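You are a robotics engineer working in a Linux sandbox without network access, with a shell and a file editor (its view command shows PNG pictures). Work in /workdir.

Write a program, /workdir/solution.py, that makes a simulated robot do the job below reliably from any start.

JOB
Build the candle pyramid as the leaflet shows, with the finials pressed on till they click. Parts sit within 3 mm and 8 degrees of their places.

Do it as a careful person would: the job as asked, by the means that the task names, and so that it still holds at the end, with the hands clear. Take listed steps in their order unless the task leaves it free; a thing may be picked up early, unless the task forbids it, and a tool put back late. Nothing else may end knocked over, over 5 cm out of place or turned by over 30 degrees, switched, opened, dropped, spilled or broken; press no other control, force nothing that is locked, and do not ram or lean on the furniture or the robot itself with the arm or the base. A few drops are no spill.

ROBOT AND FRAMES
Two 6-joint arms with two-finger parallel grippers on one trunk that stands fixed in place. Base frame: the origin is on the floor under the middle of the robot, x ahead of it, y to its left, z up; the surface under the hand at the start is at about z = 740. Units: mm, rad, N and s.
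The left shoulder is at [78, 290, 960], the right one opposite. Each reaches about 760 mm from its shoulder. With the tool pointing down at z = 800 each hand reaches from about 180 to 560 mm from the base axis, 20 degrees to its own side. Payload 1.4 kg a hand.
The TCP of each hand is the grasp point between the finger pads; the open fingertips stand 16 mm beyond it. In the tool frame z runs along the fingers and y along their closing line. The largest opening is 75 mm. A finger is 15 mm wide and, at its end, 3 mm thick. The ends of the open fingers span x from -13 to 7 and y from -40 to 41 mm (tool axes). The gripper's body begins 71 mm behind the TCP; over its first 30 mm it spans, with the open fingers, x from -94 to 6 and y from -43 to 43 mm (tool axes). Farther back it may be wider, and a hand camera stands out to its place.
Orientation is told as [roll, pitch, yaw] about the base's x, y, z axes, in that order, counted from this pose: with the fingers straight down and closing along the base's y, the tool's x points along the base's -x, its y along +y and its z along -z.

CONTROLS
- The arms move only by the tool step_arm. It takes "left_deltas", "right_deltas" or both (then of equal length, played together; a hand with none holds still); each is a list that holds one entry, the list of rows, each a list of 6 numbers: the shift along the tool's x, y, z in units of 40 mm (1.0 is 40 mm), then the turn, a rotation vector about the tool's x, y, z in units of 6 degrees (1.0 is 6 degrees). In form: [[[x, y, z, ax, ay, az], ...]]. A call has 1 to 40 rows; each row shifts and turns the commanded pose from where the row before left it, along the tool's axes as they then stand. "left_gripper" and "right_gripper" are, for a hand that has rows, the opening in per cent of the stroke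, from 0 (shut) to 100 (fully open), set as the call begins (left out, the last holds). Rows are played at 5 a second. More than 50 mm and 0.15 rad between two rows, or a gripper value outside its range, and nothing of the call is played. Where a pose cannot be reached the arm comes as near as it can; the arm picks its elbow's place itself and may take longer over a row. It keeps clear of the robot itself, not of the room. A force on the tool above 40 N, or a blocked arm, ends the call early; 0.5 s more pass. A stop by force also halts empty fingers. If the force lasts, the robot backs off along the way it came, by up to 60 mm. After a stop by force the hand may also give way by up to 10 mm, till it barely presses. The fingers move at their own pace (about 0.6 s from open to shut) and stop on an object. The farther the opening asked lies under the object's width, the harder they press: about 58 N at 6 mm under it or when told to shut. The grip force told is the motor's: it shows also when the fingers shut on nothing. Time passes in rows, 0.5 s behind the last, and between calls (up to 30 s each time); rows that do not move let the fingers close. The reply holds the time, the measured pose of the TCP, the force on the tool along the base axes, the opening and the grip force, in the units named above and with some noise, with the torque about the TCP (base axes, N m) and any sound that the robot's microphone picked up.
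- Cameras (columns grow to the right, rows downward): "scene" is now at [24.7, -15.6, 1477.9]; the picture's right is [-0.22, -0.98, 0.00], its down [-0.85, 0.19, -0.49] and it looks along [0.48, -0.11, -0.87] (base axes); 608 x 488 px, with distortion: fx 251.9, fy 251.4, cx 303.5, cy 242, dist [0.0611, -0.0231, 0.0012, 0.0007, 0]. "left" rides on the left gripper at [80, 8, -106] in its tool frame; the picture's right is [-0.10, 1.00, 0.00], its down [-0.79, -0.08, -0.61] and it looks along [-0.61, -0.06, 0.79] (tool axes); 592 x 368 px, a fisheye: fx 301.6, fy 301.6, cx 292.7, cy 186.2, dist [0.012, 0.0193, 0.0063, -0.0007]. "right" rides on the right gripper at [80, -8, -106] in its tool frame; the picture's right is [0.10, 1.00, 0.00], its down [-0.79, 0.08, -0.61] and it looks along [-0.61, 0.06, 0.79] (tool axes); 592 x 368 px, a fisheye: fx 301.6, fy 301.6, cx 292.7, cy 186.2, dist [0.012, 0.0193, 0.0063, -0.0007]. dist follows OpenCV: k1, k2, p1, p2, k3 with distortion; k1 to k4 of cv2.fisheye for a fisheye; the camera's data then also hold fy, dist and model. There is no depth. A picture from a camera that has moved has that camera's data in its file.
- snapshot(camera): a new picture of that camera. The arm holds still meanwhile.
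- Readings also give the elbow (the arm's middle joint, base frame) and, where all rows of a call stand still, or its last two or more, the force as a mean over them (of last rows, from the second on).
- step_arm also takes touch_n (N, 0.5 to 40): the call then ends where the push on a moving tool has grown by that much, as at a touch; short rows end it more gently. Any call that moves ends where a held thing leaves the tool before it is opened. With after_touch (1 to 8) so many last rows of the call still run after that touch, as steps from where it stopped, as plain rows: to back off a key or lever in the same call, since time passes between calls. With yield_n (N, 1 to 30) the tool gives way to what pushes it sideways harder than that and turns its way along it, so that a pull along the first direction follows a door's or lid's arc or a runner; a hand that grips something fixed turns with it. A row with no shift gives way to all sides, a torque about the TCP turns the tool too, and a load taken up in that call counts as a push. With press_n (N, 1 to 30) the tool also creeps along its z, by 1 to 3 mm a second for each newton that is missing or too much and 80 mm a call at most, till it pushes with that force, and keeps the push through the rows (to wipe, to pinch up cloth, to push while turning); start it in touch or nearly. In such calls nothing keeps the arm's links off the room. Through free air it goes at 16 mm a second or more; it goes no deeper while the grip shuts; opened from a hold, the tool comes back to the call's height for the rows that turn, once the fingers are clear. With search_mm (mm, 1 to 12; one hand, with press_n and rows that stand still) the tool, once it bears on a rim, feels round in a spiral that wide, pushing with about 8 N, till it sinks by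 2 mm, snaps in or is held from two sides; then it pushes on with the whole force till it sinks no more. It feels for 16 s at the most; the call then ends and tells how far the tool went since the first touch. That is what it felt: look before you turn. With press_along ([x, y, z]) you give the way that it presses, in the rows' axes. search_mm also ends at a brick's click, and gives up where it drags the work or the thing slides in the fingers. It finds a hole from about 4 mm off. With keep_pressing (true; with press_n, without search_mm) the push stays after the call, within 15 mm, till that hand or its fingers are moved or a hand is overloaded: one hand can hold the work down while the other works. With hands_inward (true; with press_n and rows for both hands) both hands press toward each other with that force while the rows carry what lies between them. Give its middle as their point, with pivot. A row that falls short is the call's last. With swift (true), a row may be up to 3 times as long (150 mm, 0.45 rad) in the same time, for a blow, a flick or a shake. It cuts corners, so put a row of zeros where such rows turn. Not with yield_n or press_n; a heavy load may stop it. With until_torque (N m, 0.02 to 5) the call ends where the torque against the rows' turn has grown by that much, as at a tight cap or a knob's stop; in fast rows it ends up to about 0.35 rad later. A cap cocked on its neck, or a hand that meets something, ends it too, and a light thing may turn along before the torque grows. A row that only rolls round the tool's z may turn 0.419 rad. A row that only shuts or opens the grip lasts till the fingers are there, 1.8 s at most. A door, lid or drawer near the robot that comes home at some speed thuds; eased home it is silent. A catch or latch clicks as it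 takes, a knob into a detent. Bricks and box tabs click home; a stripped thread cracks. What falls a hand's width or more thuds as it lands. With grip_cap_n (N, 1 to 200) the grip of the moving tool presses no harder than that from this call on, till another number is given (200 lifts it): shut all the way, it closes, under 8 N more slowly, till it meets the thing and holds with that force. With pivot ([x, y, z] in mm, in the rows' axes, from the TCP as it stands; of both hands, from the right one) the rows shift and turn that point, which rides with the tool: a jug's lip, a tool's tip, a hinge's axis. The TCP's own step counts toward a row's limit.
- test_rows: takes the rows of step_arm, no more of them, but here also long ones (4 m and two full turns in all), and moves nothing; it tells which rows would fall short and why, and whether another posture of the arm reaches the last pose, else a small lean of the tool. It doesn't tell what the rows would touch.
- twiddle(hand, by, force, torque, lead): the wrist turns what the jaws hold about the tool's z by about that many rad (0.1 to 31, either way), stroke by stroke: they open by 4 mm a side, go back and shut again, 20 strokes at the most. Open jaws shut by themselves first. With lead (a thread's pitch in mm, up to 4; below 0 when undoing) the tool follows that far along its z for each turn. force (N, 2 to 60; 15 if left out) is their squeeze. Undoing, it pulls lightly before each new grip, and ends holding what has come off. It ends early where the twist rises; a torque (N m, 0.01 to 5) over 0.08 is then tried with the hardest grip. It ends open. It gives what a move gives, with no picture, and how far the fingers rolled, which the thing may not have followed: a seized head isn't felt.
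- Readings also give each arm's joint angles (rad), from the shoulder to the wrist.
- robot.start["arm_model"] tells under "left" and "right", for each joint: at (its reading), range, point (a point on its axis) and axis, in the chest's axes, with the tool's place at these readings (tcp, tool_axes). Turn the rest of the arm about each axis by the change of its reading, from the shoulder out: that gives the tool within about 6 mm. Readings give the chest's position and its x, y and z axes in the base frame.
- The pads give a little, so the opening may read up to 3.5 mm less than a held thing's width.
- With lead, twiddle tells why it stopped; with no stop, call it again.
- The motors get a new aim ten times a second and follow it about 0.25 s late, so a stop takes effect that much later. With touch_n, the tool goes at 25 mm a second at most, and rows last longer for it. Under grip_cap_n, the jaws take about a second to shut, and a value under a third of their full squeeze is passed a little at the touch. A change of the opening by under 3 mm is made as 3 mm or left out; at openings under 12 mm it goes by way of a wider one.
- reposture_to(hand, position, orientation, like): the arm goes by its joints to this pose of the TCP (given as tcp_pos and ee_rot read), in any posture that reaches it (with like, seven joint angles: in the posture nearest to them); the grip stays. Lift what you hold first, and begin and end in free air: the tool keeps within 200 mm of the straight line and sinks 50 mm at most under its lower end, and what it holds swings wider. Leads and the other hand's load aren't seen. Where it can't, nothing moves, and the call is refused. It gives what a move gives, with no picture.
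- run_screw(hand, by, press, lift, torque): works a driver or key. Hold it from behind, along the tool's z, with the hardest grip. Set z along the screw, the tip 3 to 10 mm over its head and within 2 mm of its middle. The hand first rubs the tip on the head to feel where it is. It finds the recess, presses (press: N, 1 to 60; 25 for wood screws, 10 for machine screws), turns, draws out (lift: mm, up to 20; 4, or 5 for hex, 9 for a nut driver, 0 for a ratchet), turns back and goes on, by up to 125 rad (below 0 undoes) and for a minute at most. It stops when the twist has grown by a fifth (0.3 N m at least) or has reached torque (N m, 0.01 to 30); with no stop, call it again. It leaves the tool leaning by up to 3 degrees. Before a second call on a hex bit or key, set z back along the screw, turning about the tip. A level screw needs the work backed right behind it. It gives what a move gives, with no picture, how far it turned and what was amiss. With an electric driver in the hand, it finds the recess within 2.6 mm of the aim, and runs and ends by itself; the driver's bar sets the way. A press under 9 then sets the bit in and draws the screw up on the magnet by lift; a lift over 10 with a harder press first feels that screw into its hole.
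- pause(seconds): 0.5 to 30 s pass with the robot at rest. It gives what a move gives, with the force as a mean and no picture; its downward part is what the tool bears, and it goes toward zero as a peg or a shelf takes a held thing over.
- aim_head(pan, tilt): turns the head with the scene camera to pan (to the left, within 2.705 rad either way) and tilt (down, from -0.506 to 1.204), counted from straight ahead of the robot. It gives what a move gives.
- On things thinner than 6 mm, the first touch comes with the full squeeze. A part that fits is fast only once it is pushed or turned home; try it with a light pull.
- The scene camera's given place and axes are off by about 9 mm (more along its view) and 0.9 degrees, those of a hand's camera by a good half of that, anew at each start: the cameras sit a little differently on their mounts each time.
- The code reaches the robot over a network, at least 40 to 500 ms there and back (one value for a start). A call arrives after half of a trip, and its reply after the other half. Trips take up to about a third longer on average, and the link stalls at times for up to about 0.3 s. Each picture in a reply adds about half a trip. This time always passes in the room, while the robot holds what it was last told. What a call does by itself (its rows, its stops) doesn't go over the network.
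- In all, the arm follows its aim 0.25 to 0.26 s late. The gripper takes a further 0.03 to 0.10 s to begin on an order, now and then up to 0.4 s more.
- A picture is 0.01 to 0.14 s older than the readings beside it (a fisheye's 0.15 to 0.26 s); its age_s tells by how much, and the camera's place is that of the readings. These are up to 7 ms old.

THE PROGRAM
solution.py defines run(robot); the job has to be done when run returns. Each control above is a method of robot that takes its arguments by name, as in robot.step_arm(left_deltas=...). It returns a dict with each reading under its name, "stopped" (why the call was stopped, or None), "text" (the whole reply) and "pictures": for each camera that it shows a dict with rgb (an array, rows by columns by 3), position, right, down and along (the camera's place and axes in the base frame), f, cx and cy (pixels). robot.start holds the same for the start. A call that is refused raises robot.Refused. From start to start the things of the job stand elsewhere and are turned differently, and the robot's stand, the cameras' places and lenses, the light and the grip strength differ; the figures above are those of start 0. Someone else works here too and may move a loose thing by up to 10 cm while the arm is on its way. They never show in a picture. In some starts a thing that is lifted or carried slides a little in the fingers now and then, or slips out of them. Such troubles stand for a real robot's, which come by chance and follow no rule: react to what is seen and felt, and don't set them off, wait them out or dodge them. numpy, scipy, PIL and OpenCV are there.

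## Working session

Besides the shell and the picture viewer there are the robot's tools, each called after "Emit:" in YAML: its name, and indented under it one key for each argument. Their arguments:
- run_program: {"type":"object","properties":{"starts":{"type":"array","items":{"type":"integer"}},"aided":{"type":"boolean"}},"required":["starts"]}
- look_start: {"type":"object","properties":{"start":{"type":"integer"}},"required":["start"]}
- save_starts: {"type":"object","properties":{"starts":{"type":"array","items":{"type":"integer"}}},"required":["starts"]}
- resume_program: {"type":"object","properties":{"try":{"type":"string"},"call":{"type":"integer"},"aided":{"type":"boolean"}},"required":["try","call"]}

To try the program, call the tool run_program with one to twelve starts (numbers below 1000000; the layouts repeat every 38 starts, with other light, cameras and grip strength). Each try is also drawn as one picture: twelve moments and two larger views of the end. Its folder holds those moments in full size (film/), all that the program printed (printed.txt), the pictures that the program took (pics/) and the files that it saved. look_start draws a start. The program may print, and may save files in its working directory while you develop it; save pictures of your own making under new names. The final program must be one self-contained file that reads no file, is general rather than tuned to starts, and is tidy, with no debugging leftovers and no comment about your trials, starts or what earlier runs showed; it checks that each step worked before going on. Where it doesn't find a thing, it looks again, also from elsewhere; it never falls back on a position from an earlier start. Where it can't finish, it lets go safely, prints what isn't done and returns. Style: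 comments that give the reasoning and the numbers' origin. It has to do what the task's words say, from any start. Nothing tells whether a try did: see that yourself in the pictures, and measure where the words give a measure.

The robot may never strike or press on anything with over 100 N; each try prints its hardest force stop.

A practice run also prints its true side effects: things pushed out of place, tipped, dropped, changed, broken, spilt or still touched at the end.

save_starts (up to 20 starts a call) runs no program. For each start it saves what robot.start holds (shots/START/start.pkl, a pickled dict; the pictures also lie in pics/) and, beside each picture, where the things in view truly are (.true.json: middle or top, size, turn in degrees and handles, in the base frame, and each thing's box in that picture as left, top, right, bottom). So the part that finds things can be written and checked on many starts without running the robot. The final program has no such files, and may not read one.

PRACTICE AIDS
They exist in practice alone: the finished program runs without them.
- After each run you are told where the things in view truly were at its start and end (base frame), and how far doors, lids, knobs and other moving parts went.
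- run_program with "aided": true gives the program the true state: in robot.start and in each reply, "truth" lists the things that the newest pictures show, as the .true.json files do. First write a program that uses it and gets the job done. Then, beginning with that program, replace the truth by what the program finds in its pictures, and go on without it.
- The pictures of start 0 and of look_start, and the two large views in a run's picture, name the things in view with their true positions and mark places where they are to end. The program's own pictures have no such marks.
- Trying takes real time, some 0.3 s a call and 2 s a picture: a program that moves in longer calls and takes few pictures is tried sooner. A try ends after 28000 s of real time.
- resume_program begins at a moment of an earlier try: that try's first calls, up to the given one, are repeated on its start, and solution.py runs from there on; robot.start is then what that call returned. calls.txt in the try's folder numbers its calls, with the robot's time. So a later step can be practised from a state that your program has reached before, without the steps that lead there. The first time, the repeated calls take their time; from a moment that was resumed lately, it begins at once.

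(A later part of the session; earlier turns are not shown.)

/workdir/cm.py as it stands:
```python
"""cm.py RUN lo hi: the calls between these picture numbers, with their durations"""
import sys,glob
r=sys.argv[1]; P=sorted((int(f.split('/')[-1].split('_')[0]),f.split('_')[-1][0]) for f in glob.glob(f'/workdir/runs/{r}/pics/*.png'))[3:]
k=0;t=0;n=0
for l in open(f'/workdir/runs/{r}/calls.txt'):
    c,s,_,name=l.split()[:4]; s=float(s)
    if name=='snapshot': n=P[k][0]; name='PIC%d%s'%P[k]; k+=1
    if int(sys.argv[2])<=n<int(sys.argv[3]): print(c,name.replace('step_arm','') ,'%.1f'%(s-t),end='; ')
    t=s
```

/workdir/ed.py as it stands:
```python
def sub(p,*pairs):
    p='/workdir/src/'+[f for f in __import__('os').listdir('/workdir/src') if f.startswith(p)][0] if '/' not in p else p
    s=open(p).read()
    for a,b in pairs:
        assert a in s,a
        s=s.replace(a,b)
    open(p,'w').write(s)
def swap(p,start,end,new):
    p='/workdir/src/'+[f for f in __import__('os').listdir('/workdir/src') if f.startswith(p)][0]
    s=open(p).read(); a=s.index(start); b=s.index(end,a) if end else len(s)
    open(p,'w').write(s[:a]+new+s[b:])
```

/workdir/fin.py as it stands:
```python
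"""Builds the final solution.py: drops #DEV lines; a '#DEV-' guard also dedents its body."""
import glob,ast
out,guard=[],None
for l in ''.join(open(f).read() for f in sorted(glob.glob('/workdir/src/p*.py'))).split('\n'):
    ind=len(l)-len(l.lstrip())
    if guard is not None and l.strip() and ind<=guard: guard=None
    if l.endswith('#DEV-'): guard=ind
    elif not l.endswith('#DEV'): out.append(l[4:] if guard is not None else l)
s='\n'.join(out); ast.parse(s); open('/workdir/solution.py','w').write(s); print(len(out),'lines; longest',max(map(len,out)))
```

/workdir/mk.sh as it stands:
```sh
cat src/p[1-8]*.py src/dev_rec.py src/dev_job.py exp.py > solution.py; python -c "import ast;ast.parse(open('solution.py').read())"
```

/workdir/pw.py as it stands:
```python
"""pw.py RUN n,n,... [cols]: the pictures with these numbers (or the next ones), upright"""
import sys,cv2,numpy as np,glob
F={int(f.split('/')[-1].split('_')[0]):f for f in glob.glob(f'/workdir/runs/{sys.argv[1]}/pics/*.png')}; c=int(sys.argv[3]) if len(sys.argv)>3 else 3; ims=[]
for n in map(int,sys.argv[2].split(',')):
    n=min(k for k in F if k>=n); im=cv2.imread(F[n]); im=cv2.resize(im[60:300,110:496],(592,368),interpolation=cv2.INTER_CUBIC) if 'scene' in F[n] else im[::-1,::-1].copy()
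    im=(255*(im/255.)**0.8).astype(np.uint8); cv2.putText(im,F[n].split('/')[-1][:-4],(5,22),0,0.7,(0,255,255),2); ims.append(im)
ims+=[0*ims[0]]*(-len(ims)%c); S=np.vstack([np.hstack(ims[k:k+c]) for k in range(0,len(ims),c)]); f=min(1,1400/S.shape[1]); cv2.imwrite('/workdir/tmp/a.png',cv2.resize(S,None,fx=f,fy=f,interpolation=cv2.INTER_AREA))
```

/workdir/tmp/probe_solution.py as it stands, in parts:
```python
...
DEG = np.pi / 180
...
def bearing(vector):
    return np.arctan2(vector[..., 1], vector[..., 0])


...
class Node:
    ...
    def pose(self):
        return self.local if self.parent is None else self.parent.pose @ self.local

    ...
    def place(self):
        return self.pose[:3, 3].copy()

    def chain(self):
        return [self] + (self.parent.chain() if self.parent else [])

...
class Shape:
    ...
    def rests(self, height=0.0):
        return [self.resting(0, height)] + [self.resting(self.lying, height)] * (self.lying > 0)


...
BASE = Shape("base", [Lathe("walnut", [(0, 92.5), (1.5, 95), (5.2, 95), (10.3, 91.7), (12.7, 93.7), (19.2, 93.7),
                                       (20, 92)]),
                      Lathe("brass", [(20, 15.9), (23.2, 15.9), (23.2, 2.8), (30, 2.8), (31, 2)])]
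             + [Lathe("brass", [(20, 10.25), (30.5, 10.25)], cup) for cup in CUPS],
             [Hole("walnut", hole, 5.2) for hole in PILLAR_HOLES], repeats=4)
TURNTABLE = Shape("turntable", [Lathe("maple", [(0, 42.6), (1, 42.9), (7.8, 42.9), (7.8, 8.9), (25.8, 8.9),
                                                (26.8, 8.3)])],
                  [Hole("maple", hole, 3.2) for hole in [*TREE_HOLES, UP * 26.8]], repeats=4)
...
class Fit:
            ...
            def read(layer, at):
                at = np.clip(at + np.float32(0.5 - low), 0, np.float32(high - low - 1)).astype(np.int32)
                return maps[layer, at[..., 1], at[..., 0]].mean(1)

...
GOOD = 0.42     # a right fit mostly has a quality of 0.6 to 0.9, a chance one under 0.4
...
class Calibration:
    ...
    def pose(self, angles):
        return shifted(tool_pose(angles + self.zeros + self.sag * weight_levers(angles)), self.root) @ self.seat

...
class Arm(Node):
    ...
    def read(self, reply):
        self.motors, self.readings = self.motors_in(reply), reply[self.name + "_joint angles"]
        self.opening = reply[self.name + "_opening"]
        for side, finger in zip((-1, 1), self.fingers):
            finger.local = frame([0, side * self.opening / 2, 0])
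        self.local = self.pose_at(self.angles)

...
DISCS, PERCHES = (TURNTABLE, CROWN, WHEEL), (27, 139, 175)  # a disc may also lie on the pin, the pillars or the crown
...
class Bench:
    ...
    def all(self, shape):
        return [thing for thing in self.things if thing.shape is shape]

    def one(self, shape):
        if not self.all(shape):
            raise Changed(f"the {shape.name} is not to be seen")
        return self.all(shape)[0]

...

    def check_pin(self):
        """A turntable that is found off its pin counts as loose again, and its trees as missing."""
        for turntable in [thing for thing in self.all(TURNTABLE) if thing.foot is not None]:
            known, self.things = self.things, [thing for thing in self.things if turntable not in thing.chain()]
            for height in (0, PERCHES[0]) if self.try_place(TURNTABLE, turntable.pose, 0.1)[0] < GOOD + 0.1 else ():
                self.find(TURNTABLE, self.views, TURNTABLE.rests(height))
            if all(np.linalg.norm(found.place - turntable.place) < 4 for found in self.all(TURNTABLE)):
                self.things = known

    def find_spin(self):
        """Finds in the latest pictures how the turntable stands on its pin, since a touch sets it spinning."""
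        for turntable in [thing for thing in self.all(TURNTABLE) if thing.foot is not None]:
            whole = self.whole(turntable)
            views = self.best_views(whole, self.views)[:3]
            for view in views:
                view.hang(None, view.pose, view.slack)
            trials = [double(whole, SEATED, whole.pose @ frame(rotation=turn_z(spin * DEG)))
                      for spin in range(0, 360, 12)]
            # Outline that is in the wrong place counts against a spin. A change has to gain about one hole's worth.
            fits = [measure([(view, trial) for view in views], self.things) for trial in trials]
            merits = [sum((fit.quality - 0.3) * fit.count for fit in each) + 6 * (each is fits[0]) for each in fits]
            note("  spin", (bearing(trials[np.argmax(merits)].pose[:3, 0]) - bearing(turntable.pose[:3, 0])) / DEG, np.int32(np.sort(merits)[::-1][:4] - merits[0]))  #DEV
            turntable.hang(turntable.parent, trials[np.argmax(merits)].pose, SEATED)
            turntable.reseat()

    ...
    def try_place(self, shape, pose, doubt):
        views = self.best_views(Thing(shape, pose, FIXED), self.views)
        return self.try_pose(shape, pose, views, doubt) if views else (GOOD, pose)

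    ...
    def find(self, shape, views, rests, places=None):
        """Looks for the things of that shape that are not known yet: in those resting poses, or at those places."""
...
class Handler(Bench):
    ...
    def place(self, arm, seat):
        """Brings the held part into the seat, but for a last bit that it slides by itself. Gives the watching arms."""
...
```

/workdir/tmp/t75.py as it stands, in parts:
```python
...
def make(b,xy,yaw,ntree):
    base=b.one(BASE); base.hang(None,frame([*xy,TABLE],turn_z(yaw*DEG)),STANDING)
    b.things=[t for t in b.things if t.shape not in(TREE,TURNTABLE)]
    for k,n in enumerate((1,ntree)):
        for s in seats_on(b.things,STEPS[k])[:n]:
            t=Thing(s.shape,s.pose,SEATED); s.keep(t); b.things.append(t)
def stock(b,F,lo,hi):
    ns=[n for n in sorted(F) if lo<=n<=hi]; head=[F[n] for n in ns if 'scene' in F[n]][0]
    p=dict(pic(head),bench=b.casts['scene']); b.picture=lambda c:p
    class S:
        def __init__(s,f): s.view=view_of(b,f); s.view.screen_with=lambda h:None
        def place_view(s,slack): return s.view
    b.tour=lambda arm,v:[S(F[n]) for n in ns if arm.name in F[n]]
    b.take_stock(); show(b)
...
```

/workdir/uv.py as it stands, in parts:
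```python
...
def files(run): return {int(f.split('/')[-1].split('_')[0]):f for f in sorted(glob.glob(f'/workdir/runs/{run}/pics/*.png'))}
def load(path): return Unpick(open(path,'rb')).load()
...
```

View /workdir/tmp/b.png

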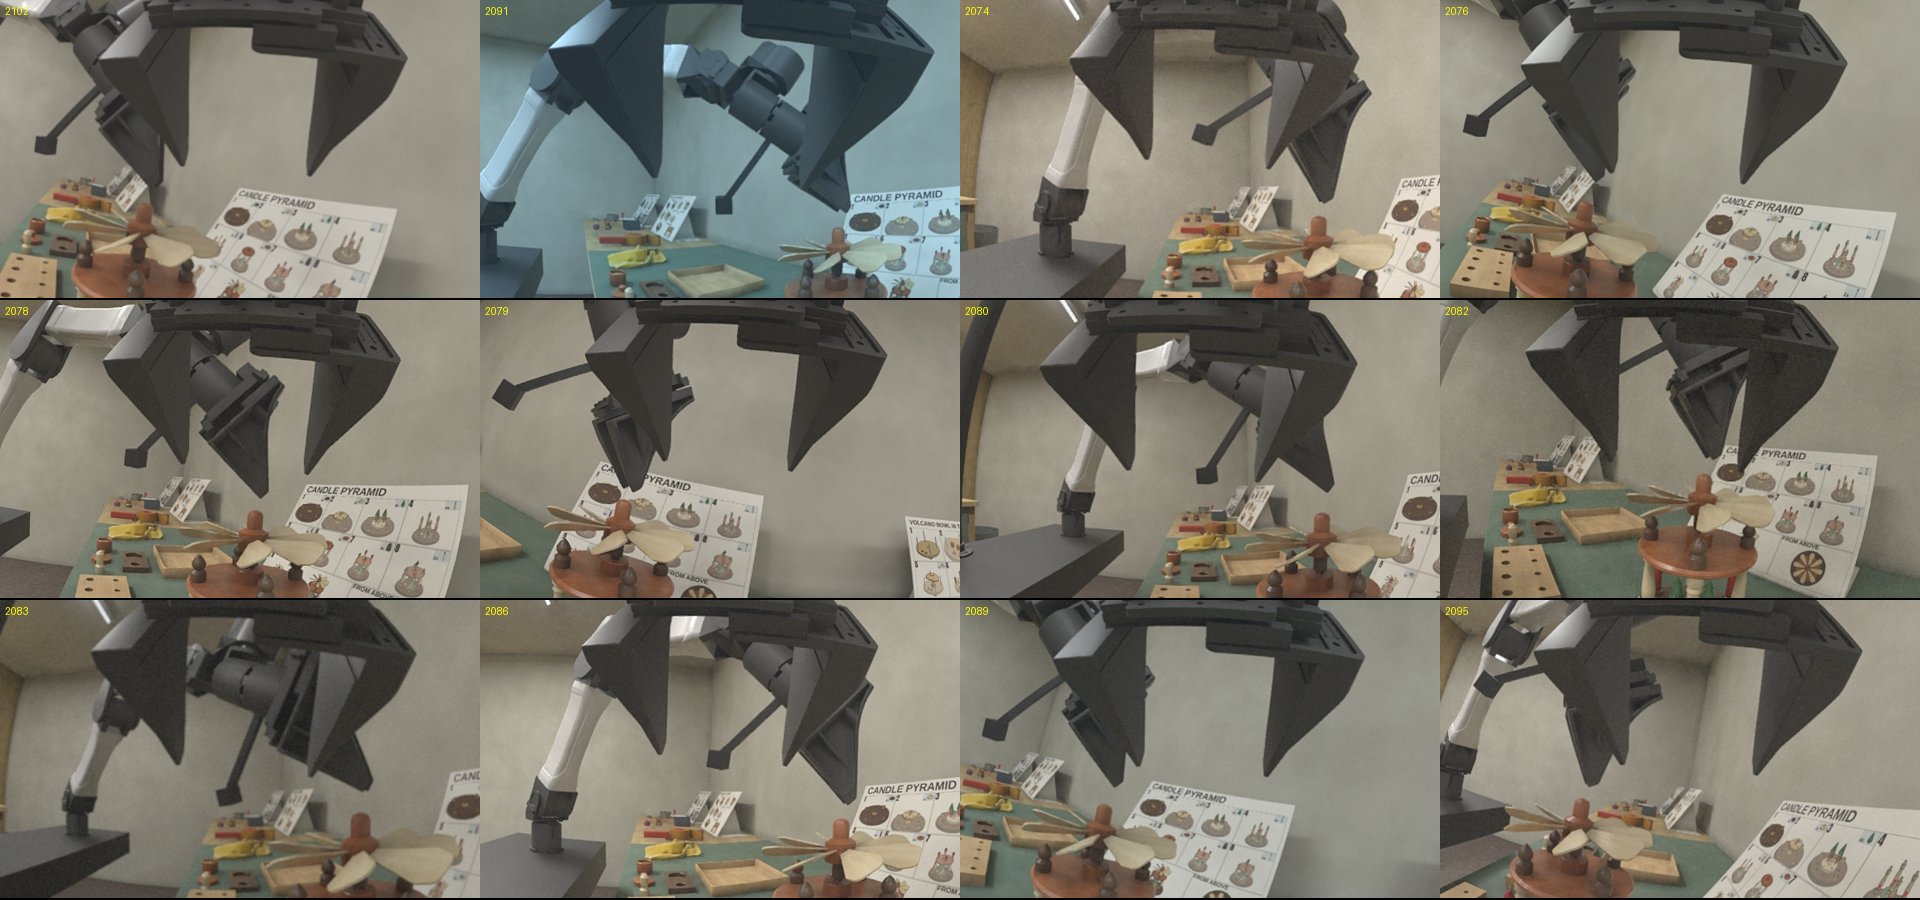

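```bash
cd /workdir && python pw.py 062_start2076 483,484,492,495,503,506,547,550,555 3
```

```text
(no output)
```

View /workdir/tmp/a.png

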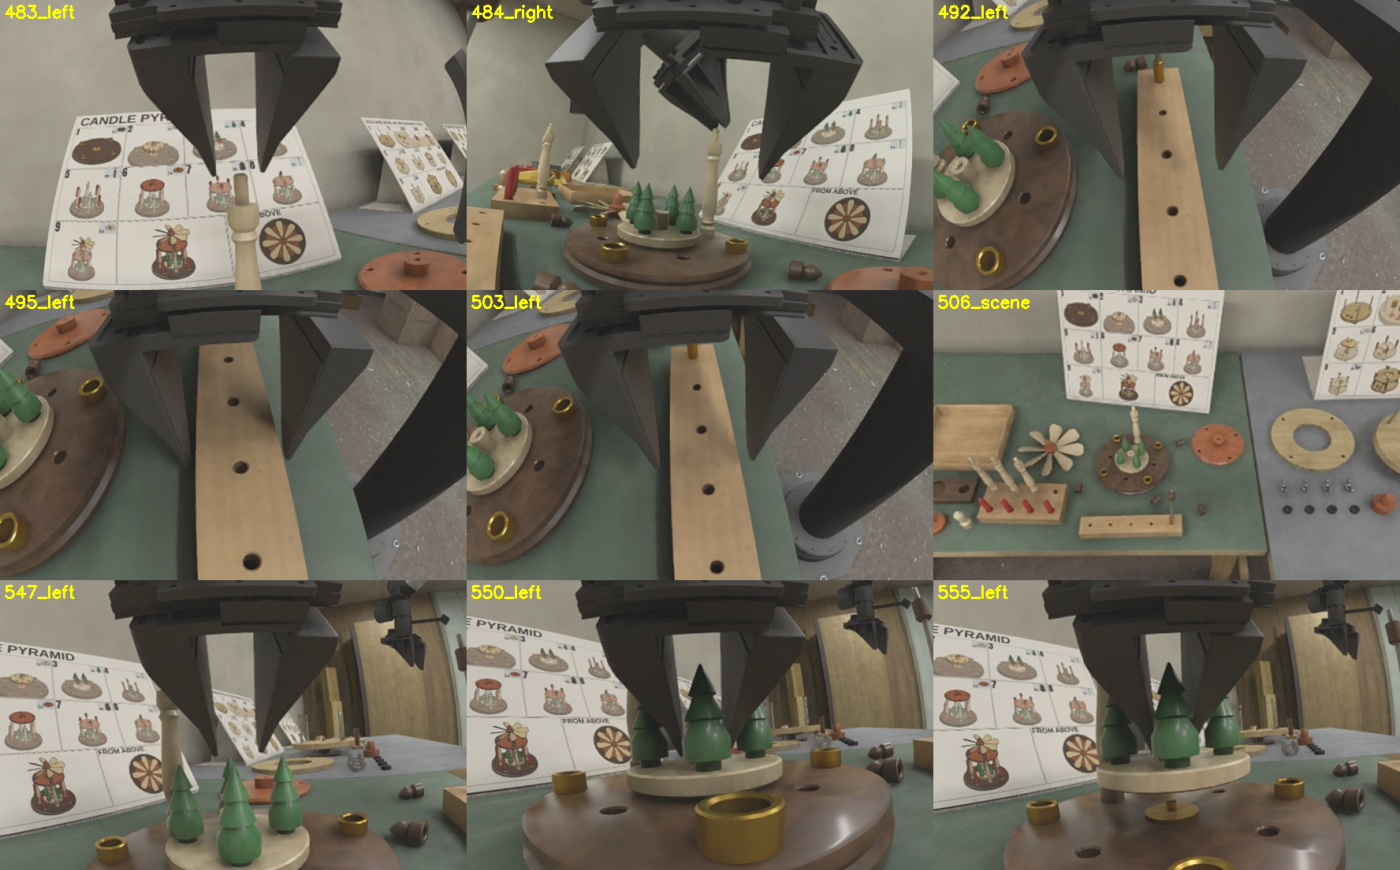

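```bash
cd /workdir && cat tmp/t75.py; cat uv.py; cat tmp/only_survey.py; head -40 rf.py; python cm.py 062_start2076 378 448 | cut -c1-1500; grep -n "^GOOD" src/*.py
```

```text
exec(open('/workdir/uv.py').read())
def make(b,xy,yaw,ntree):
    base=b.one(BASE); base.hang(None,frame([*xy,TABLE],turn_z(yaw*DEG)),STANDING)
    b.things=[t for t in b.things if t.shape not in(TREE,TURNTABLE)]
    for k,n in enumerate((1,ntree)):
        for s in seats_on(b.things,STEPS[k])[:n]:
            t=Thing(s.shape,s.pose,SEATED); s.keep(t); b.things.append(t)
def stock(b,F,lo,hi):
    ns=[n for n in sorted(F) if lo<=n<=hi]; head=[F[n] for n in ns if 'scene' in F[n]][0]
    p=dict(pic(head),bench=b.casts['scene']); b.picture=lambda c:p
    class S:
        def __init__(s,f): s.view=view_of(b,f); s.view.screen_with=lambda h:None
        def place_view(s,slack): return s.view
    b.tour=lambda arm,v:[S(F[n]) for n in ns if arm.name in F[n]]
    b.take_stock(); show(b)
def show(b):
    for t in b.things:
        if t.shape in(BASE,TURNTABLE,TREE): print('  ',t.shape.name,t.place.round(1),'tilt %.1f yaw %.0f'%(tilt_of(t.pose)/DEG,bearing(t.pose[:3,0])/DEG),t.parent and t.parent.shape.name)
    print('   seats',[s.place.round(1).tolist() for s in seats_on(b.things,STEPS[1])])
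if __name__=='__main__':
    b=load('/workdir/runs/rf2064/state59.pkl'); F=files('058_start2064'); make(b,(591,13.7),33,2)
    for lo,hi in eval(sys.argv[1]): print(lo); stock(b,F,lo,hi)
"""Views of an unrecorded run's pictures, on a replayed survey's state."""
import os; os.environ['OMP_NUM_THREADS']='1'; os.environ['OPENBLAS_NUM_THREADS']='1'
import sys,pickle,glob,json
os.makedirs('/workdir/tmp/w',exist_ok=True); os.chdir('/workdir/tmp/w')
exec(compile(''.join(open(f).read() for f in sorted(glob.glob('/workdir/src/p[1-8]*.py'))+['/workdir/src/dev_rec.py','/workdir/src/dev_job.py']),'dev','exec'))
def pic(f):
    p=json.load(open(f[:-4]+'.json')); p['rgb']=cv2.imread(f)[...,::-1].copy(); return p
def cam_pose(p): return frame(p['position'],Rotation.from_matrix(np.transpose([p['right'],p['down'],p['along']])).as_matrix())
class R0: start=pickle.load(open('/workdir/shots/0/start.pkl','rb'))
MOUNTS={h:inverse(shifted(tool_pose(Arm(R0,h).motors),[60,300*f,960]))@cam_pose(R0.start['pictures'][h]) for h,f in(('left',1),('right',-1))}
def files(run): return {int(f.split('/')[-1].split('_')[0]):f for f in sorted(glob.glob(f'/workdir/runs/{run}/pics/*.png'))}
def load(path): return Unpick(open(path,'rb')).load()
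def view_of(b,f,opening=75):
    h=f.split('_')[-1][:-4]; p=dict(pic(f),bench=b.casts[h])
    if h=='scene':
        b.picture=lambda c:p; return b.head_view()
    a=b.arms[h=='right']; q=tool_angles(shifted(cam_pose(p)@inverse(MOUNTS[h]),-np.array([60,300*a.side,960]))); P=tool_pose(q); s=-a.side
    a.trim=np.eye(4); a.read({h+'_tcp_pos':P[:3,3]+[60,-300*s,960],h+'_ee_rot':Rotation.from_matrix(P[:3,:3]@attitude(0,0)).as_euler('xyz'),h+'_joint angles':[s*q[0],q[1],0,q[2],q[3],s*q[4]+np.pi/2,s*q[5]],h+'_opening':opening,'heard':None,'text':''})
    shot=Shot(a,p); shot.view.screen_with(a.hand); return shot.place_view(sigmas(2,2,0.3,0.3))
go(lambda: (b.get_to_know(), checkpoint(b,'survey')))
"""Replays an unrecorded run from its pictures: a mock arm between them, the pictures' poses at them. usage: rf.py RUN STOP_PIC [script]"""
import os; os.environ['OMP_NUM_THREADS']='1'; os.environ['OPENBLAS_NUM_THREADS']='1'
import sys,pickle,glob,shutil,json
RUN,STOP=sys.argv[1],int(sys.argv[2]); OUT='/workdir/runs/rf'+RUN.split('start')[1]; shutil.rmtree(OUT,ignore_errors=True); os.makedirs(OUT); os.chdir(OUT)
SRC=os.environ.get('SRC','/workdir/solution.py'); exec(compile(open(SRC).read(),SRC,'exec'))
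class End(BaseException): pass
FILES=sorted(glob.glob(f'/workdir/runs/{RUN}/pics/*.png'),key=lambda f:int(f.split('/')[-1].split('_')[0]))
def pic(f):
    p=json.load(open(f[:-4]+'.json')); p['rgb']=cv2.imread(f)[...,::-1].copy(); return p
def cam_pose(p): return frame(p['position'],Rotation.from_matrix(np.transpose([p['right'],p['down'],p['along']])).as_matrix())
class Mock:
    pushing=False; n=0; time=0; truth=None
    class Refused(Exception): pass
    def __init__(s):
        s.start=st=pickle.load(open('/workdir/shots/0/start.pkl','rb')); s.mounts={}; s.q={}
        for h,f in(('left',1),('right',-1)):
            s.mounts[h]=inverse(shifted(tool_pose(Arm(s,h).motors),[60,300*f,960]))@cam_pose(st['pictures'][h])
        pics={f.split('_')[-1][:-4]:pic(f) for f in FILES[:3]}; s.k=3
        s.q={h:s.angles(h,pics[h]) for h in s.mounts}; s.P={h:tool_pose(q) for h,q in s.q.items()}; s.o={h:75. for h in s.q}; s.w=18
        s.start=dict(s.rep(),pictures=pics)
    def angles(s,h,p): return tool_angles(shifted(cam_pose(p)@inverse(s.mounts[h]),-np.array([60,300 if h=='left' else -300,960])))
    def rep(s):
        r=dict(text='',heard='snap' if s.pushing else None,stopped=None,time_s=0,pictures={})
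        for h,f in(('left',-1),('right',1)):
            q=s.q[h]; P=tool_pose(q); r[h+'_tcp_pos']=P[:3,3]+[60,-300*f,960]; r[h+'_ee_rot']=Rotation.from_matrix(P[:3,:3]@attitude(0,0)).as_euler('xyz')
            r[h+'_joint angles']=[f*q[0],q[1],0,q[2],q[3],f*q[4]+np.pi/2,f*q[5]]; r[h+'_opening']=s.o[h]
        return r
    def step_arm(s,**k):
        F=np.array([0.0135, 0.024, 0.018, 0.024, 0.022, 0.017])
        for h in s.q:
            if h+'_gripper' in k: s.o[h]=k[h+'_gripper']*.75 or s.w-1.5
            for row in k.get(h+'_deltas',[[]])[0]:
                s.P[h]=s.P[h]@twist(np.array(row)*np.repeat([40,6*DEG],3)); a=tool_angles(s.P[h]); s.q[h]=np.clip(s.q[h],a-F,a+F)
        return s.rep()
    def pause(s,**k): return s.rep()
    aim_head=reposture_to=pause
    def snapshot(s,camera):
        f=FILES[s.k]; s.k+=1; s.n=int(f.split('/')[-1].split('_')[0])
        if s.n>STOP: raise End
        if not f.endswith(camera+'.png'): note('DIVERGED',camera,f); print('diverged at',f); raise End
345 PIC383s 0.1; 346  3.3; 347 PIC385r 0.1; 348  3.5; 349 PIC387r 0.2; 350  4.8; 351 PIC389r 0.1; 352  3.1; 353 PIC391r 0.2; 354  4.5; 355 PIC393r 0.2; 356  4.3; 357 PIC395r 0.2; 358  4.9; 359 PIC397r 0.1; 360  4.2; 361  18.7; 362  6.5; 363  2.0; 364  1.9; 365  5.0; 366  1.6; 367  5.5; 368  1.7; 369  3.8; 370 PIC409l 0.2; 371 PIC410r 0.2; 372  2.0; 373  2.6; 374  4.5; 375  4.1; 376  5.2; 377  5.6; 378  6.4; 379  2.7; 380 PIC420s 0.1; 381  3.5; 382 PIC422r 0.1; 383  5.2; 384 PIC424r 0.1; 385  3.4; 386 PIC426r 0.1; 387  5.4; 388 PIC428r 0.1; 389  4.3; 390 PIC430r 0.2; 391  6.1; 392 PIC432r 0.2; 393  4.7; 394  9.0; 395  5.9; 396  1.6; 397  1.7; 398  4.2; 399  1.7; 400  1.7; 401  1.6; 402 reposture_to 1.2; 403  5.9; 404  1.6; 405  1.9; 406  3.4; 
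src/p3_vision.py:267:GOOD = 0.42     # a right fit mostly has a quality of 0.6 to 0.9, a chance one under 0.4
```

```bash
cd /workdir && bash mk.sh && cp solution.py tmp/dev_v4.py && cp tmp/final_v4.py solution.py && time SRC=/workdir/tmp/dev_v4.py python rf.py 062_start2076 70 tmp/only_survey.py | tail -3; ls runs/rf2076
```

```text
log.txt
state56.pkl
real	0m23.383s
user	0m22.664s
sys	0m0.796s
```

```bash
cd /workdir && cat > tmp/t78.py <<'EOF'
__name__='x'; exec(open('/workdir/tmp/t75.py').read())
note=print
b=load('/workdir/runs/rf2076/state56.pkl'); F=files('062_start2076'); print(b.one(BASE).place, bearing(b.one(BASE).pose[:3,0])/DEG)
off=b.one(BASE).place[:2]-[595,110]
for lo,hi in ((383,397),(420,432),(506,543)):
    b=load('/workdir/runs/rf2076/state56.pkl')
    make(b,np.array([581,101])+off,32,4); print(lo)
    tp=b.try_place
    def t(shape,pose,doubt):
        q,p=tp(shape,pose,doubt)
        if shape.name in('turntable','base'): print('   try',shape.name,round(q,2),p[:3,3].round(1))
        return q,p
    b.try_place=t
    b.find_missing=lambda:None
    stock(b,F,lo,hi)
EOF
python tmp/t78.py 2>&1 | cut -c1-150; python pw.py 062_start2076 387,389,391,424,426,428,430,432,420 3
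```

```text
[593.29 110.46 740.  ] 0.12019526647681567
383
   try base 0.66 [581.5  99.5 740. ]
  gone finial [727.68  24.02 748.38] 0.01859051280979717
   try turntable 0.5 [581.5  99.6 763.3]
  find turntable 0.29/0.44@[860, -488, 753] 0.23/0.46@[624, -308, 753]
  find turntable 0.34/0.41@[831, -478, 781] 0.23/0.39@[608, -300, 780]
  spin -2.107233611765714 [ 0 -3 -4 -4]
  fallen tr85 tr88 tr90 tr90
   base [581.5  99.5 740. ] tilt 0.2 yaw 33 None
   turntable [581.5  99.5 763.2] tilt 0.2 yaw 31 base
   tree [607.3 114.9 763.7] tilt 0.2 yaw 31 turntable
   tree [597.   73.8 763.8] tilt 0.2 yaw 31 turntable
   tree [566.1 125.3 763.9] tilt 0.2 yaw 31 turntable
   tree [555.8  84.1 763.9] tilt 0.2 yaw 31 turntable
   seats [[607.3, 114.9, 763.7], [597.0, 73.8, 763.8], [566.1, 125.3, 763.9], [555.8, 84.1, 763.9]]
420
   try base 0.66 [581.6  99.7 740. ]
  gone pillar [484.89 280.82 822.33] 0.2757087439386227
  gone finial [727.68  24.02 748.38] 0.013991724974014196
   try turntable 0.5 [581.6  99.8 763.3]
  find turntable 0.23/0.46@[624, -312, 753] 0.22/0.43@[656, -308, 753]
  find turntable 0.43/0.33@[579, 96, 782] 0.22/0.42@[608, -304, 780]
  fallen
   base [581.6  99.7 740. ] tilt 0.2 yaw 33 None
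   turntable [579.1  94.6 768.2] tilt 5.5 yaw 80 None
   seats [[608.7, 89.2, 768.6], [584.5, 124.1, 765.9], [573.8, 65.3, 771.7], [549.6, 100.1, 769.0]]
506
   try base 0.69 [581.5 100.2 740. ]
  gone pillar [484.89 280.82 822.33] 0.17529069299156197
  gone finial [727.68  24.02 748.38] 0.023304583062300148
   try turntable 0.51 [581.5 100.1 763.3]
  find turntable 0.23/0.41@[624, -308, 753] 0.21/0.41@[640, -460, 753]
  find turntable 0.52/0.33@[581, 100, 778] 0.29/0.31@[836, -476, 780]
  spin -2.4057177834140147 [ 0 -4 -6 -6]
  fallen tr83 tr86 tr86 tr91
   base [581.5 100.2 740. ] tilt 0.1 yaw 33 None
   turntable [581.5 100.2 763.2] tilt 0.1 yaw 30 base
   tree [607.4 115.3 763.8] tilt 0.1 yaw 30 turntable
   tree [596.7  74.3 763.8] tilt 0.1 yaw 30 turntable
   tree [566.4 126.1 763.9] tilt 0.1 yaw 30 turntable
   tree [555.6  85.1 763.9] tilt 0.1 yaw 30 turntable
   seats [[607.4, 115.3, 763.8], [596.7, 74.3, 763.8], [566.4, 126.1, 763.9], [555.6, 85.1, 763.9]]
```

View /workdir/tmp/a.png

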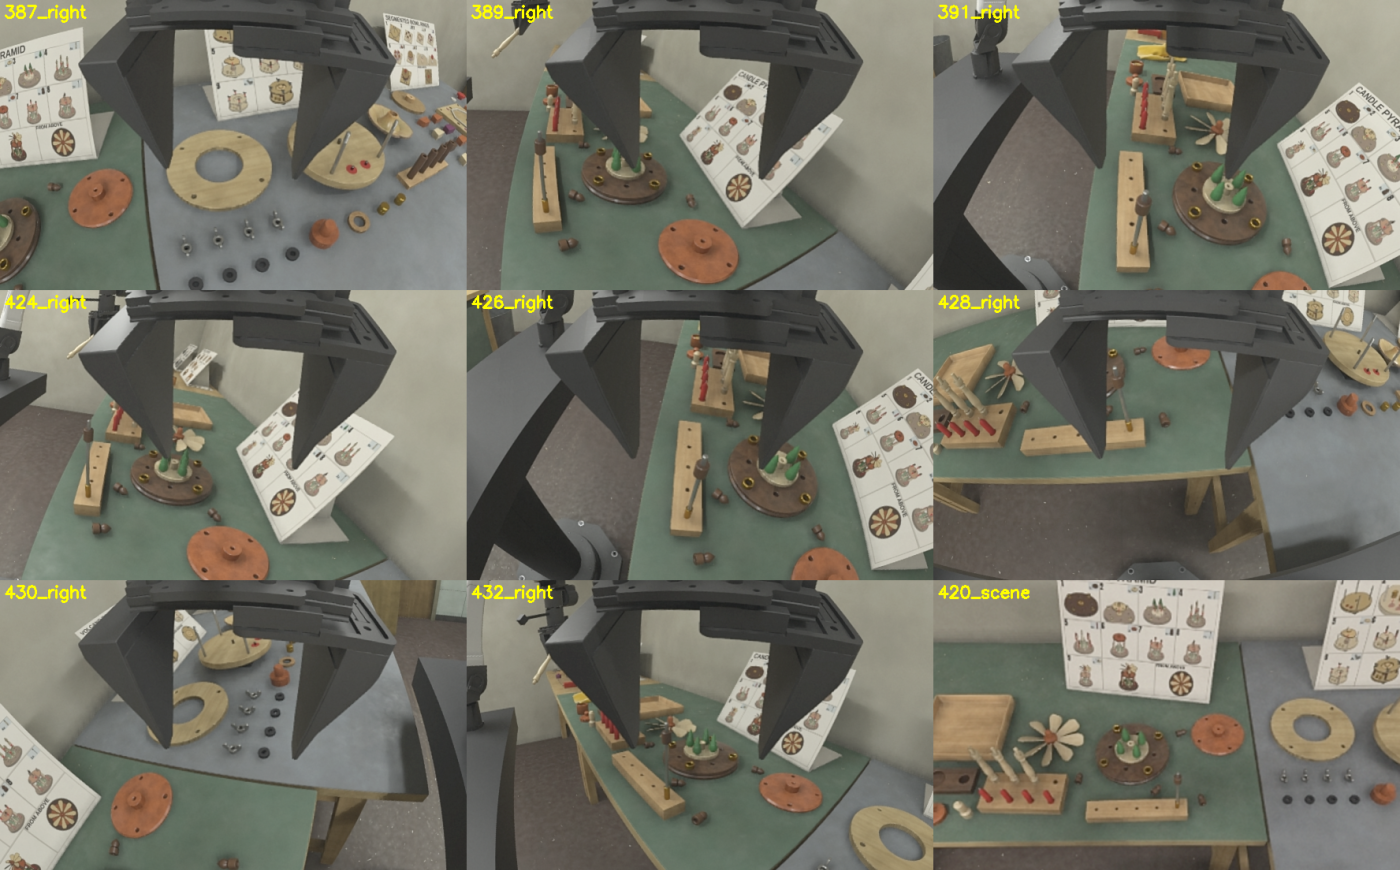

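```bash
cd /workdir && cp -r src tmp/src_bak14 && cat > tmp/e75.py <<'EOF'
import sys; sys.path.insert(0,'/workdir')
from ed import *
swap('p5','    def check_pin(self):','    def find_spin(self):','''    def check_pin(self):
        """A turntable that fits clearly better off its pin counts as loose again, and its trees as missing."""
        for turntable in [thing for thing in self.all(TURNTABLE) if thing.foot is not None]:
            known, self.things = self.things, [thing for thing in self.things if turntable not in thing.chain()]
            seated = self.try_place(TURNTABLE, turntable.pose, 0.1)[0]
            for height in (0, PERCHES[0]) if seated < GOOD + 0.1 else ():
                self.find(TURNTABLE, self.views, TURNTABLE.rests(height))
            strays = [found for found in self.all(TURNTABLE) if np.linalg.norm(found.place - turntable.place) > 4]
            if not any(self.try_place(TURNTABLE, stray.pose, 0.1)[0] > seated + 0.05 for stray in strays):
                self.things = known

''')
EOF
python tmp/e75.py; python tmp/t78.py 2>&1 | grep -E "^[0-9]|try turn|find turn|^   turn" | cut -c1-150 & 
ls runs/058_start2064/pics | grep scene.png | sort -n | tr '\n' ' '; for s in 2091 2080 2086 2095; do echo; echo -n "$s: "; ls runs/062_start$s/pics | grep scene.png | sort -n | tr '\n' ' '; done; wait
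```

```text
000_scene.png 007_scene.png 059_scene.png 300_scene.png 393_scene.png 486_scene.png 571_scene.png 651_scene.png 786_scene.png 
2091: 000_scene.png 008_scene.png 060_scene.png 085_scene.png 
2080: 000_scene.png 008_scene.png 057_scene.png 372_scene.png 
2086: 000_scene.png 008_scene.png 057_scene.png 720_scene.png 
2095: 000_scene.png 008_scene.png 060_scene.png 383
   try turntable 0.5 [581.5  99.6 763.3]
  find turntable 0.29/0.44@[860, -488, 753] 0.23/0.46@[624, -308, 753]
  find turntable 0.34/0.41@[831, -478, 781] 0.23/0.39@[608, -300, 780]
   turntable [581.5  99.5 763.2] tilt 0.2 yaw 31 base
420
   try turntable 0.5 [581.6  99.8 763.3]
  find turntable 0.23/0.46@[624, -312, 753] 0.22/0.43@[656, -308, 753]
  find turntable 0.43/0.33@[579, 96, 782] 0.22/0.42@[608, -304, 780]
   try turntable 0.0 [579.1  94.6 768.2]
   turntable [581.6  99.7 763.2] tilt 0.2 yaw 31 base
506
   try turntable 0.51 [581.5 100.1 763.3]
  find turntable 0.23/0.41@[624, -308, 753] 0.21/0.41@[640, -460, 753]
  find turntable 0.52/0.33@[581, 100, 778] 0.29/0.31@[836, -476, 780]
   turntable [581.5 100.2 763.2] tilt 0.1 yaw 30 base
```

```bash
cd /workdir && cat > tmp/e76.py <<'EOF'
import sys; sys.path.insert(0,'/workdir')
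from ed import *
swap('p5','    def check_pin(self):','    def find_spin(self):','''    def check_pin(self):
        """A turntable that fits clearly better off its pin counts as loose again, and its trees as missing."""
        for turntable in [thing for thing in self.all(TURNTABLE) if thing.foot is not None]:
            known, self.things = self.things, [thing for thing in self.things if turntable not in thing.chain()]
            others, seated = list(self.things), self.try_place(TURNTABLE, turntable.pose, 0.1)[0]
            for height in (0, PERCHES[0]) if seated < GOOD + 0.1 else ():
                self.find(TURNTABLE, self.views, TURNTABLE.rests(height))
            found, self.things = self.all(TURNTABLE), others
            strays = [thing for thing in found if np.linalg.norm(thing.place - turntable.place) > 4
                      and self.try_place(TURNTABLE, thing.pose, 0.1)[0] > seated + 0.05]
            self.things = others + strays if strays else known

''')
EOF
python tmp/e76.py
cat > tmp/t79.py <<'EOF'
__name__='x'; exec(open('/workdir/tmp/t75.py').read())
note=print
F=files('058_start2064')
for lo,hi in ((300,338),(393,432),(486,525)):
    b=load('/workdir/runs/rf2064/state59.pkl'); make(b,(591,13.7),33,2); print(lo)
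    tp=b.try_place
    def t(shape,pose,doubt):
        q,p=tp(shape,pose,doubt)
        if shape.name in('turntable','base'): print('   try',shape.name,round(q,2),p[:3,3].round(1))
        return q,p
    b.try_place=t
    b.find_missing=lambda:None
    stock(b,F,lo,hi)
EOF
(python tmp/t78.py 2>&1 | grep -E "^[0-9]|try turn|^   turn|Error" | cut -c1-150 > tmp/o1.txt) & python tmp/t79.py 2>&1 | grep -E "^[0-9]|try turn|find turn|^   turn|Error" | cut -c1-150; wait; echo; cat tmp/o1.txt
```

```text
300
   try turntable 0.32 [590.8  13.7 763.2]
  find turntable 0.24/0.35@[592, -476, 753] 0.24/0.32@[656, -396, 753]
  find turntable 0.47/0.45@[586, 19, 783] 0.28/0.27@[608, -380, 780]
   try turntable 0.47 [586.7  18.5 769.4]
   turntable [586.7  18.2 769.3] tilt 5.8 yaw 61 None
393
   try turntable 0.2 [590.8  14.  763.2]
  find turntable 0.30/0.43@[632, -400, 753] 0.28/0.41@[748, -476, 753]
  find turntable 0.68/0.50@[573, 33, 779] 0.29/0.30@[576, -404, 780]
   try turntable 0.68 [574.1  31.6 765.9]
   turntable [574.1  31.6 765.9] tilt 9.5 yaw 50 None
486
   try turntable 0.2 [590.7  13.9 763.2]
  find turntable 0.30/0.41@[741, -481, 753] 0.27/0.37@[656, -396, 753]
  find turntable 0.73/0.58@[567, 32, 779] 0.31/0.30@[580, -404, 780]
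   try turntable 0.72 [568.2  30.6 765.4]
   turntable [568.1  30.5 765.4] tilt 7.6 yaw 53 None

383
   try turntable 0.5 [581.5  99.6 763.3]
   turntable [581.5  99.5 763.2] tilt 0.2 yaw 31 base
420
   try turntable 0.5 [581.6  99.8 763.3]
   try turntable 0.43 [579.2  94.6 768.1]
   turntable [581.6  99.7 763.2] tilt 0.2 yaw 31 base
506
   try turntable 0.51 [581.5 100.1 763.3]
   turntable [581.5 100.2 763.2] tilt 0.1 yaw 30 base
```

```bash
cd /workdir && python cm.py 062_start2086 700 790 | cut -c1-1800; python pw.py 062_start2086 705,710,714,720,730,732,760,765,770 3
```

```text
654 PIC706r 0.0; 655  1.7; 656  1.5; 657  2.4; 658 PIC710r 0.0; 659  1.7; 660  1.6; 661  2.5; 662 PIC714r 0.1; 663  2.5; 664  1.7; 665  2.9; 666 reposture_to 0.8; 667  4.1; 668 PIC720s 0.1; 669  3.1; 670 PIC722l 0.1; 671  3.2; 672 PIC724l 0.0; 673  4.6; 674 PIC726l 0.1; 675  3.2; 676 PIC728l 0.0; 677  2.8; 678 PIC730l 0.1; 679  4.0; 680 PIC732l 0.0; 681  3.2; 682 PIC734l 0.0; 683  4.2; 684 PIC736l 0.1; 685  4.8; 686 PIC738l 0.1; 687  4.2; 688  7.0; 689 PIC741r 0.0; 690  3.2; 691 PIC743r 0.1; 692  5.0; 693 PIC745r 0.0; 694  4.2; 695 PIC747r 0.0; 696  6.0; 697 PIC749r 0.1; 698  4.6; 699  17.6; 700  1.6; 701  3.6; 702 PIC755r 0.0; 703  1.6; 704  2.4; 705 PIC758r 0.1; 706  1.6; 707  1.6; 708  2.3; 709 PIC762r 0.1; 710  4.4; 711  3.9; 712  1.5; 713  1.6; 714  1.6; 715  1.5; 716  1.6; 717  1.3; 718  1.8; 719  5.2; 720 PIC773r 0.1; 721 PIC774l 0.1; 722  2.2; 723  2.0; 724  1.5; 725 PIC778r 0.1; 726 PIC779l 0.1; 727  2.4; 728 PIC781r 0.0; 729 PIC782l 0.1; 730  2.6; 731  1.8; 732  1.5; 733  1.9; 734 PIC787r 0.0; 735 PIC788l 0.1; 736  5.9; 737  2.6; 738 reposture_to 0.8; 739  7.1; 740  1.6; 741  1.6; 742  3.9; 
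```

View /workdir/tmp/a.png

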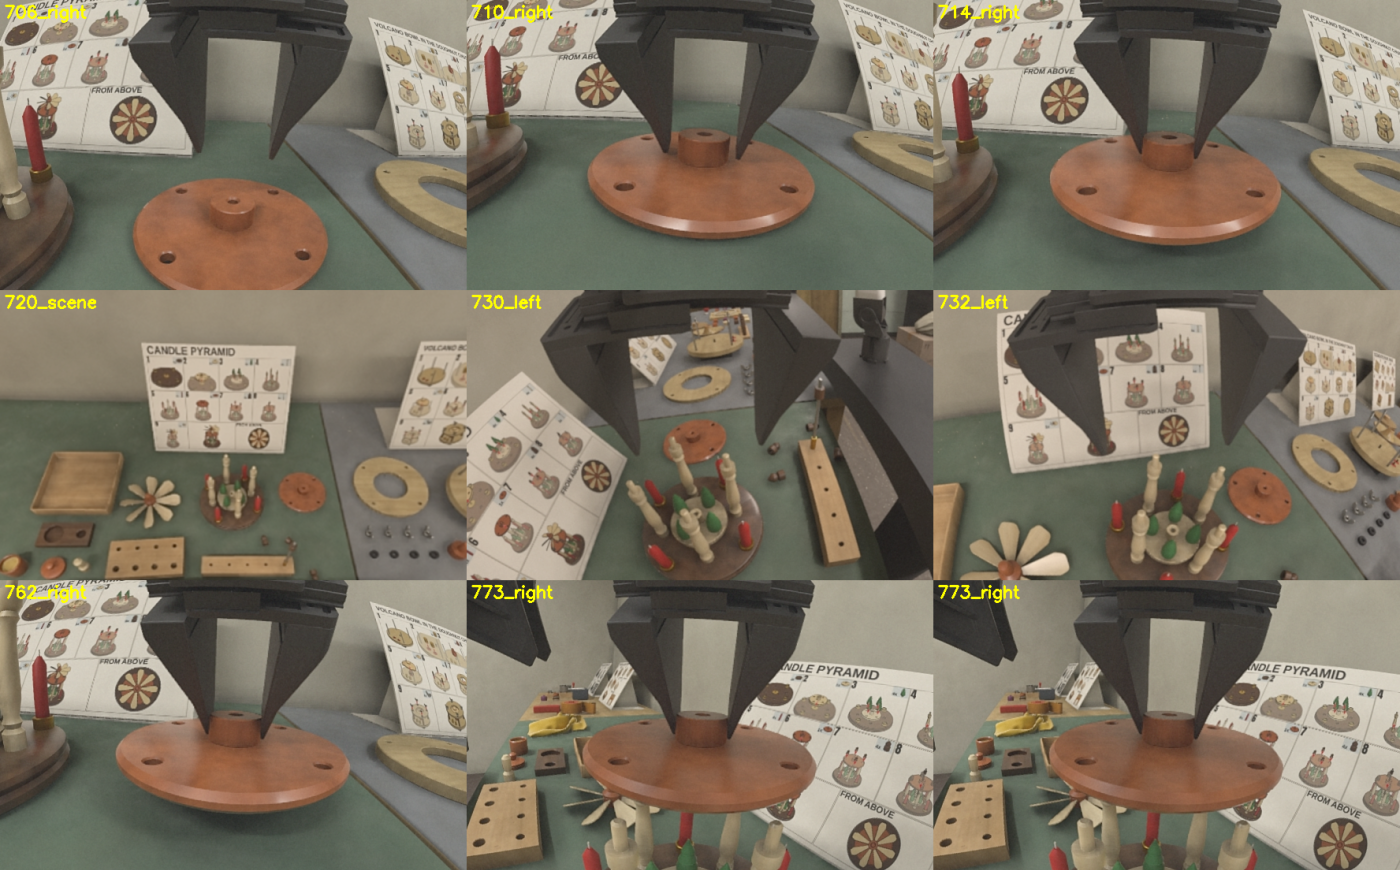

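```bash
cd /workdir && python fin.py && (python -m pyflakes solution.py 2>&1 | head); grep -n -i -E "note\(|checkpoint|seen\(|open\(|pickle|imwrite|truth|#DEV|sleep|trouble_hook" solution.py; grep -n -i -E "#.*(start [0-9]|trial|earlier run|runs? showed|practice|tried)" solution.py; python - <<'EOF'
import ast,re
s=open('/workdir/solution.py').read(); t=ast.parse(s)
names=[n.name for n in ast.walk(t) if isinstance(n,(ast.FunctionDef,ast.ClassDef))]+[x.id for n in t.body if isinstance(n,ast.Assign) for g in n.targets for x in ast.walk(g) if isinstance(x,ast.Name)]
print('unused:',[n for n in names if len(re.findall(r'\b'+n+r'\b',s))<2])
EOF
sed -n 1,45p solution.py
```

```text
2835 lines; longest 120
python3.13: No module named pyflakes
2228:        # Taking back a push of over 20 N can pop a part off again, so a new grasp is tried first.
unused: ['run']
"""Builds the candle pyramid in the order of its leaflet.

The arms are soft and their readings are off by degrees, while the fits leave about a
millimetre. So the program first calibrates each arm on the pyramid's base, keeps a model
of every part, and lines each part up with its seat by fitting both outlines in the
pictures of the hands. Lengths are in mm and angles in rad, unless a name says degrees.
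"""
import contextlib
import functools
import itertools
import re

import cv2
import numpy as np
from scipy import ndimage
from scipy.optimize import least_squares
from scipy.spatial import ConvexHull, cKDTree
from scipy.spatial.transform import Rotation

TABLE = 740.0
UP = np.array([0.0, 0.0, 1.0])
DEG = np.pi / 180


class Trouble(Exception):
    """A step did not work; the text says what was seen or felt."""


class Changed(Trouble):
    """Something on the bench is no longer where it was."""


# ---------------------------------------------------------------- frames

# Most of these take one pose or a whole array of them.

def frame(position=(0, 0, 0), rotation=np.eye(3)):
    pose = np.zeros(np.broadcast_shapes(np.shape(position)[:-1], rotation.shape[:-2]) + (4, 4))
    pose[..., :3, :3], pose[..., :3, 3], pose[..., 3, 3] = rotation, position, 1
    return pose


def turn(vector):
    return cv2.Rodrigues(np.array(vector, float))[0]
```

```bash
cd /workdir && cat src/p[1-4]*.py | grep -v "#DEV" | grep -o -E "#.*" | cut -c1-125 | head -150
```

```text
# ---------------------------------------------------------------- frames
# Most of these take one pose or a whole array of them.
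# ---------------------------------------------------------------- shapes
# Each colour as log(red / green), log(blue / green) and log(brightness), counted from the
# bench's green, then the spread of each. They were sampled on the parts in pictures.
# Rays graze a cone where cos(angle from the eye) = its radius at eye level / distance.
# The parts were measured by fitting these outlines to many close pictures, and with the gripper.
# Pieces of larger things: base and long rack are slid by the first two, and the shaft stands in the third.
# What a hand's own camera does not see: the gripper's end block and motor, the camera and its stalk.
# The robot's own plate, and the pedestal on it that an arm stands on.
# the things that it stands for, if it is an assembly
# where it sits on its parent, once it is part of the pyramid
# ---------------------------------------------------------------- pictures
# px; well over one edge's scatter, as neighbouring points err alike
# so near the camera a thing is in the hand's shade
# Spinning a turned part about its own axis leaves its outline where it is.
# Where a part stands out only against itself, as a tree's tiers do, no clear edge can be expected.
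# deep shade shows little of a colour
# A seventh unknown lets the whole outline swell, as blur and gloss make it do.
# a right fit mostly has a quality of 0.6 to 0.9, a chance one under 0.4
# Points all over the bench, four to the width of the smallest part.
# ---------------------------------------------------------------- arms
# Lengths and ranges follow from the robot's arm model. The joints are, in this order: swivel,
# shoulder, elbow, wrist, sideways wrist and roll, signed so that both arms are alike.
# The elbow is kept bent: near straight, the least error in an aim swings it far, or flips it.
# zero of each joint
# sag of the four loaded joints
# play of the wrist's joints
# place of the arm's root
# the tool, where its camera sees it
# N mm / rad, from pushes on the bench
# the usual lead at which a joint begins to move
# of the friction; weight does it for the others
# how friction grows with the weight's lever
# about the middle of the hand, in the tool's frame
# mm / N by which the readings sink under a push
# mm by which the robot misses each new aim
# The camera's nominal seat, as the robot's description gives it.
# how many finials it has bumped loose
# what the last look has changed in the tool's pose
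# to which side of its play each motor is held
# For each joint: the lead at which it rests unloaded, and the further lead that friction takes.
# The shortfall is told in whole millimetres and degrees.
# A first row takes up the play and most of the friction, so that all joints set off together.
# Falling short says nothing of the friction here: with too much of it, the hold pulls the joint back.
# if that comes again, it is learnt faster
# A joint with hardly any way to go would stray farther than that, so it stays locked.
# It rests on something, and what it has learnt from that is wrong.
# The more nudges have missed, the likelier the next one makes it worse.
```

```bash
cd /workdir && cp solution.py tmp/final_v5.py && diff tmp/final_v4.py tmp/final_v5.py
```

```text
1435c1435
<         """A turntable that is found off its pin counts as loose again, and its trees as missing."""
---
>         """A turntable that fits clearly better off its pin counts as loose again, and its trees as missing."""
1438c1438,1439
<             for height in (0, PERCHES[0]) if self.try_place(TURNTABLE, turntable.pose, 0.1)[0] < GOOD + 0.1 else ():
---
>             others, seated = list(self.things), self.try_place(TURNTABLE, turntable.pose, 0.1)[0]
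>             for height in (0, PERCHES[0]) if seated < GOOD + 0.1 else ():
1440,1441c1441,1444
<             if all(np.linalg.norm(found.place - turntable.place) < 4 for found in self.all(TURNTABLE)):
<                 self.things = known
---
>             found, self.things = self.all(TURNTABLE), others
>             strays = [thing for thing in found if np.linalg.norm(thing.place - turntable.place) > 4
>                       and self.try_place(TURNTABLE, thing.pose, 0.1)[0] > seated + 0.05]
>             self.things = others + strays if strays else known
```

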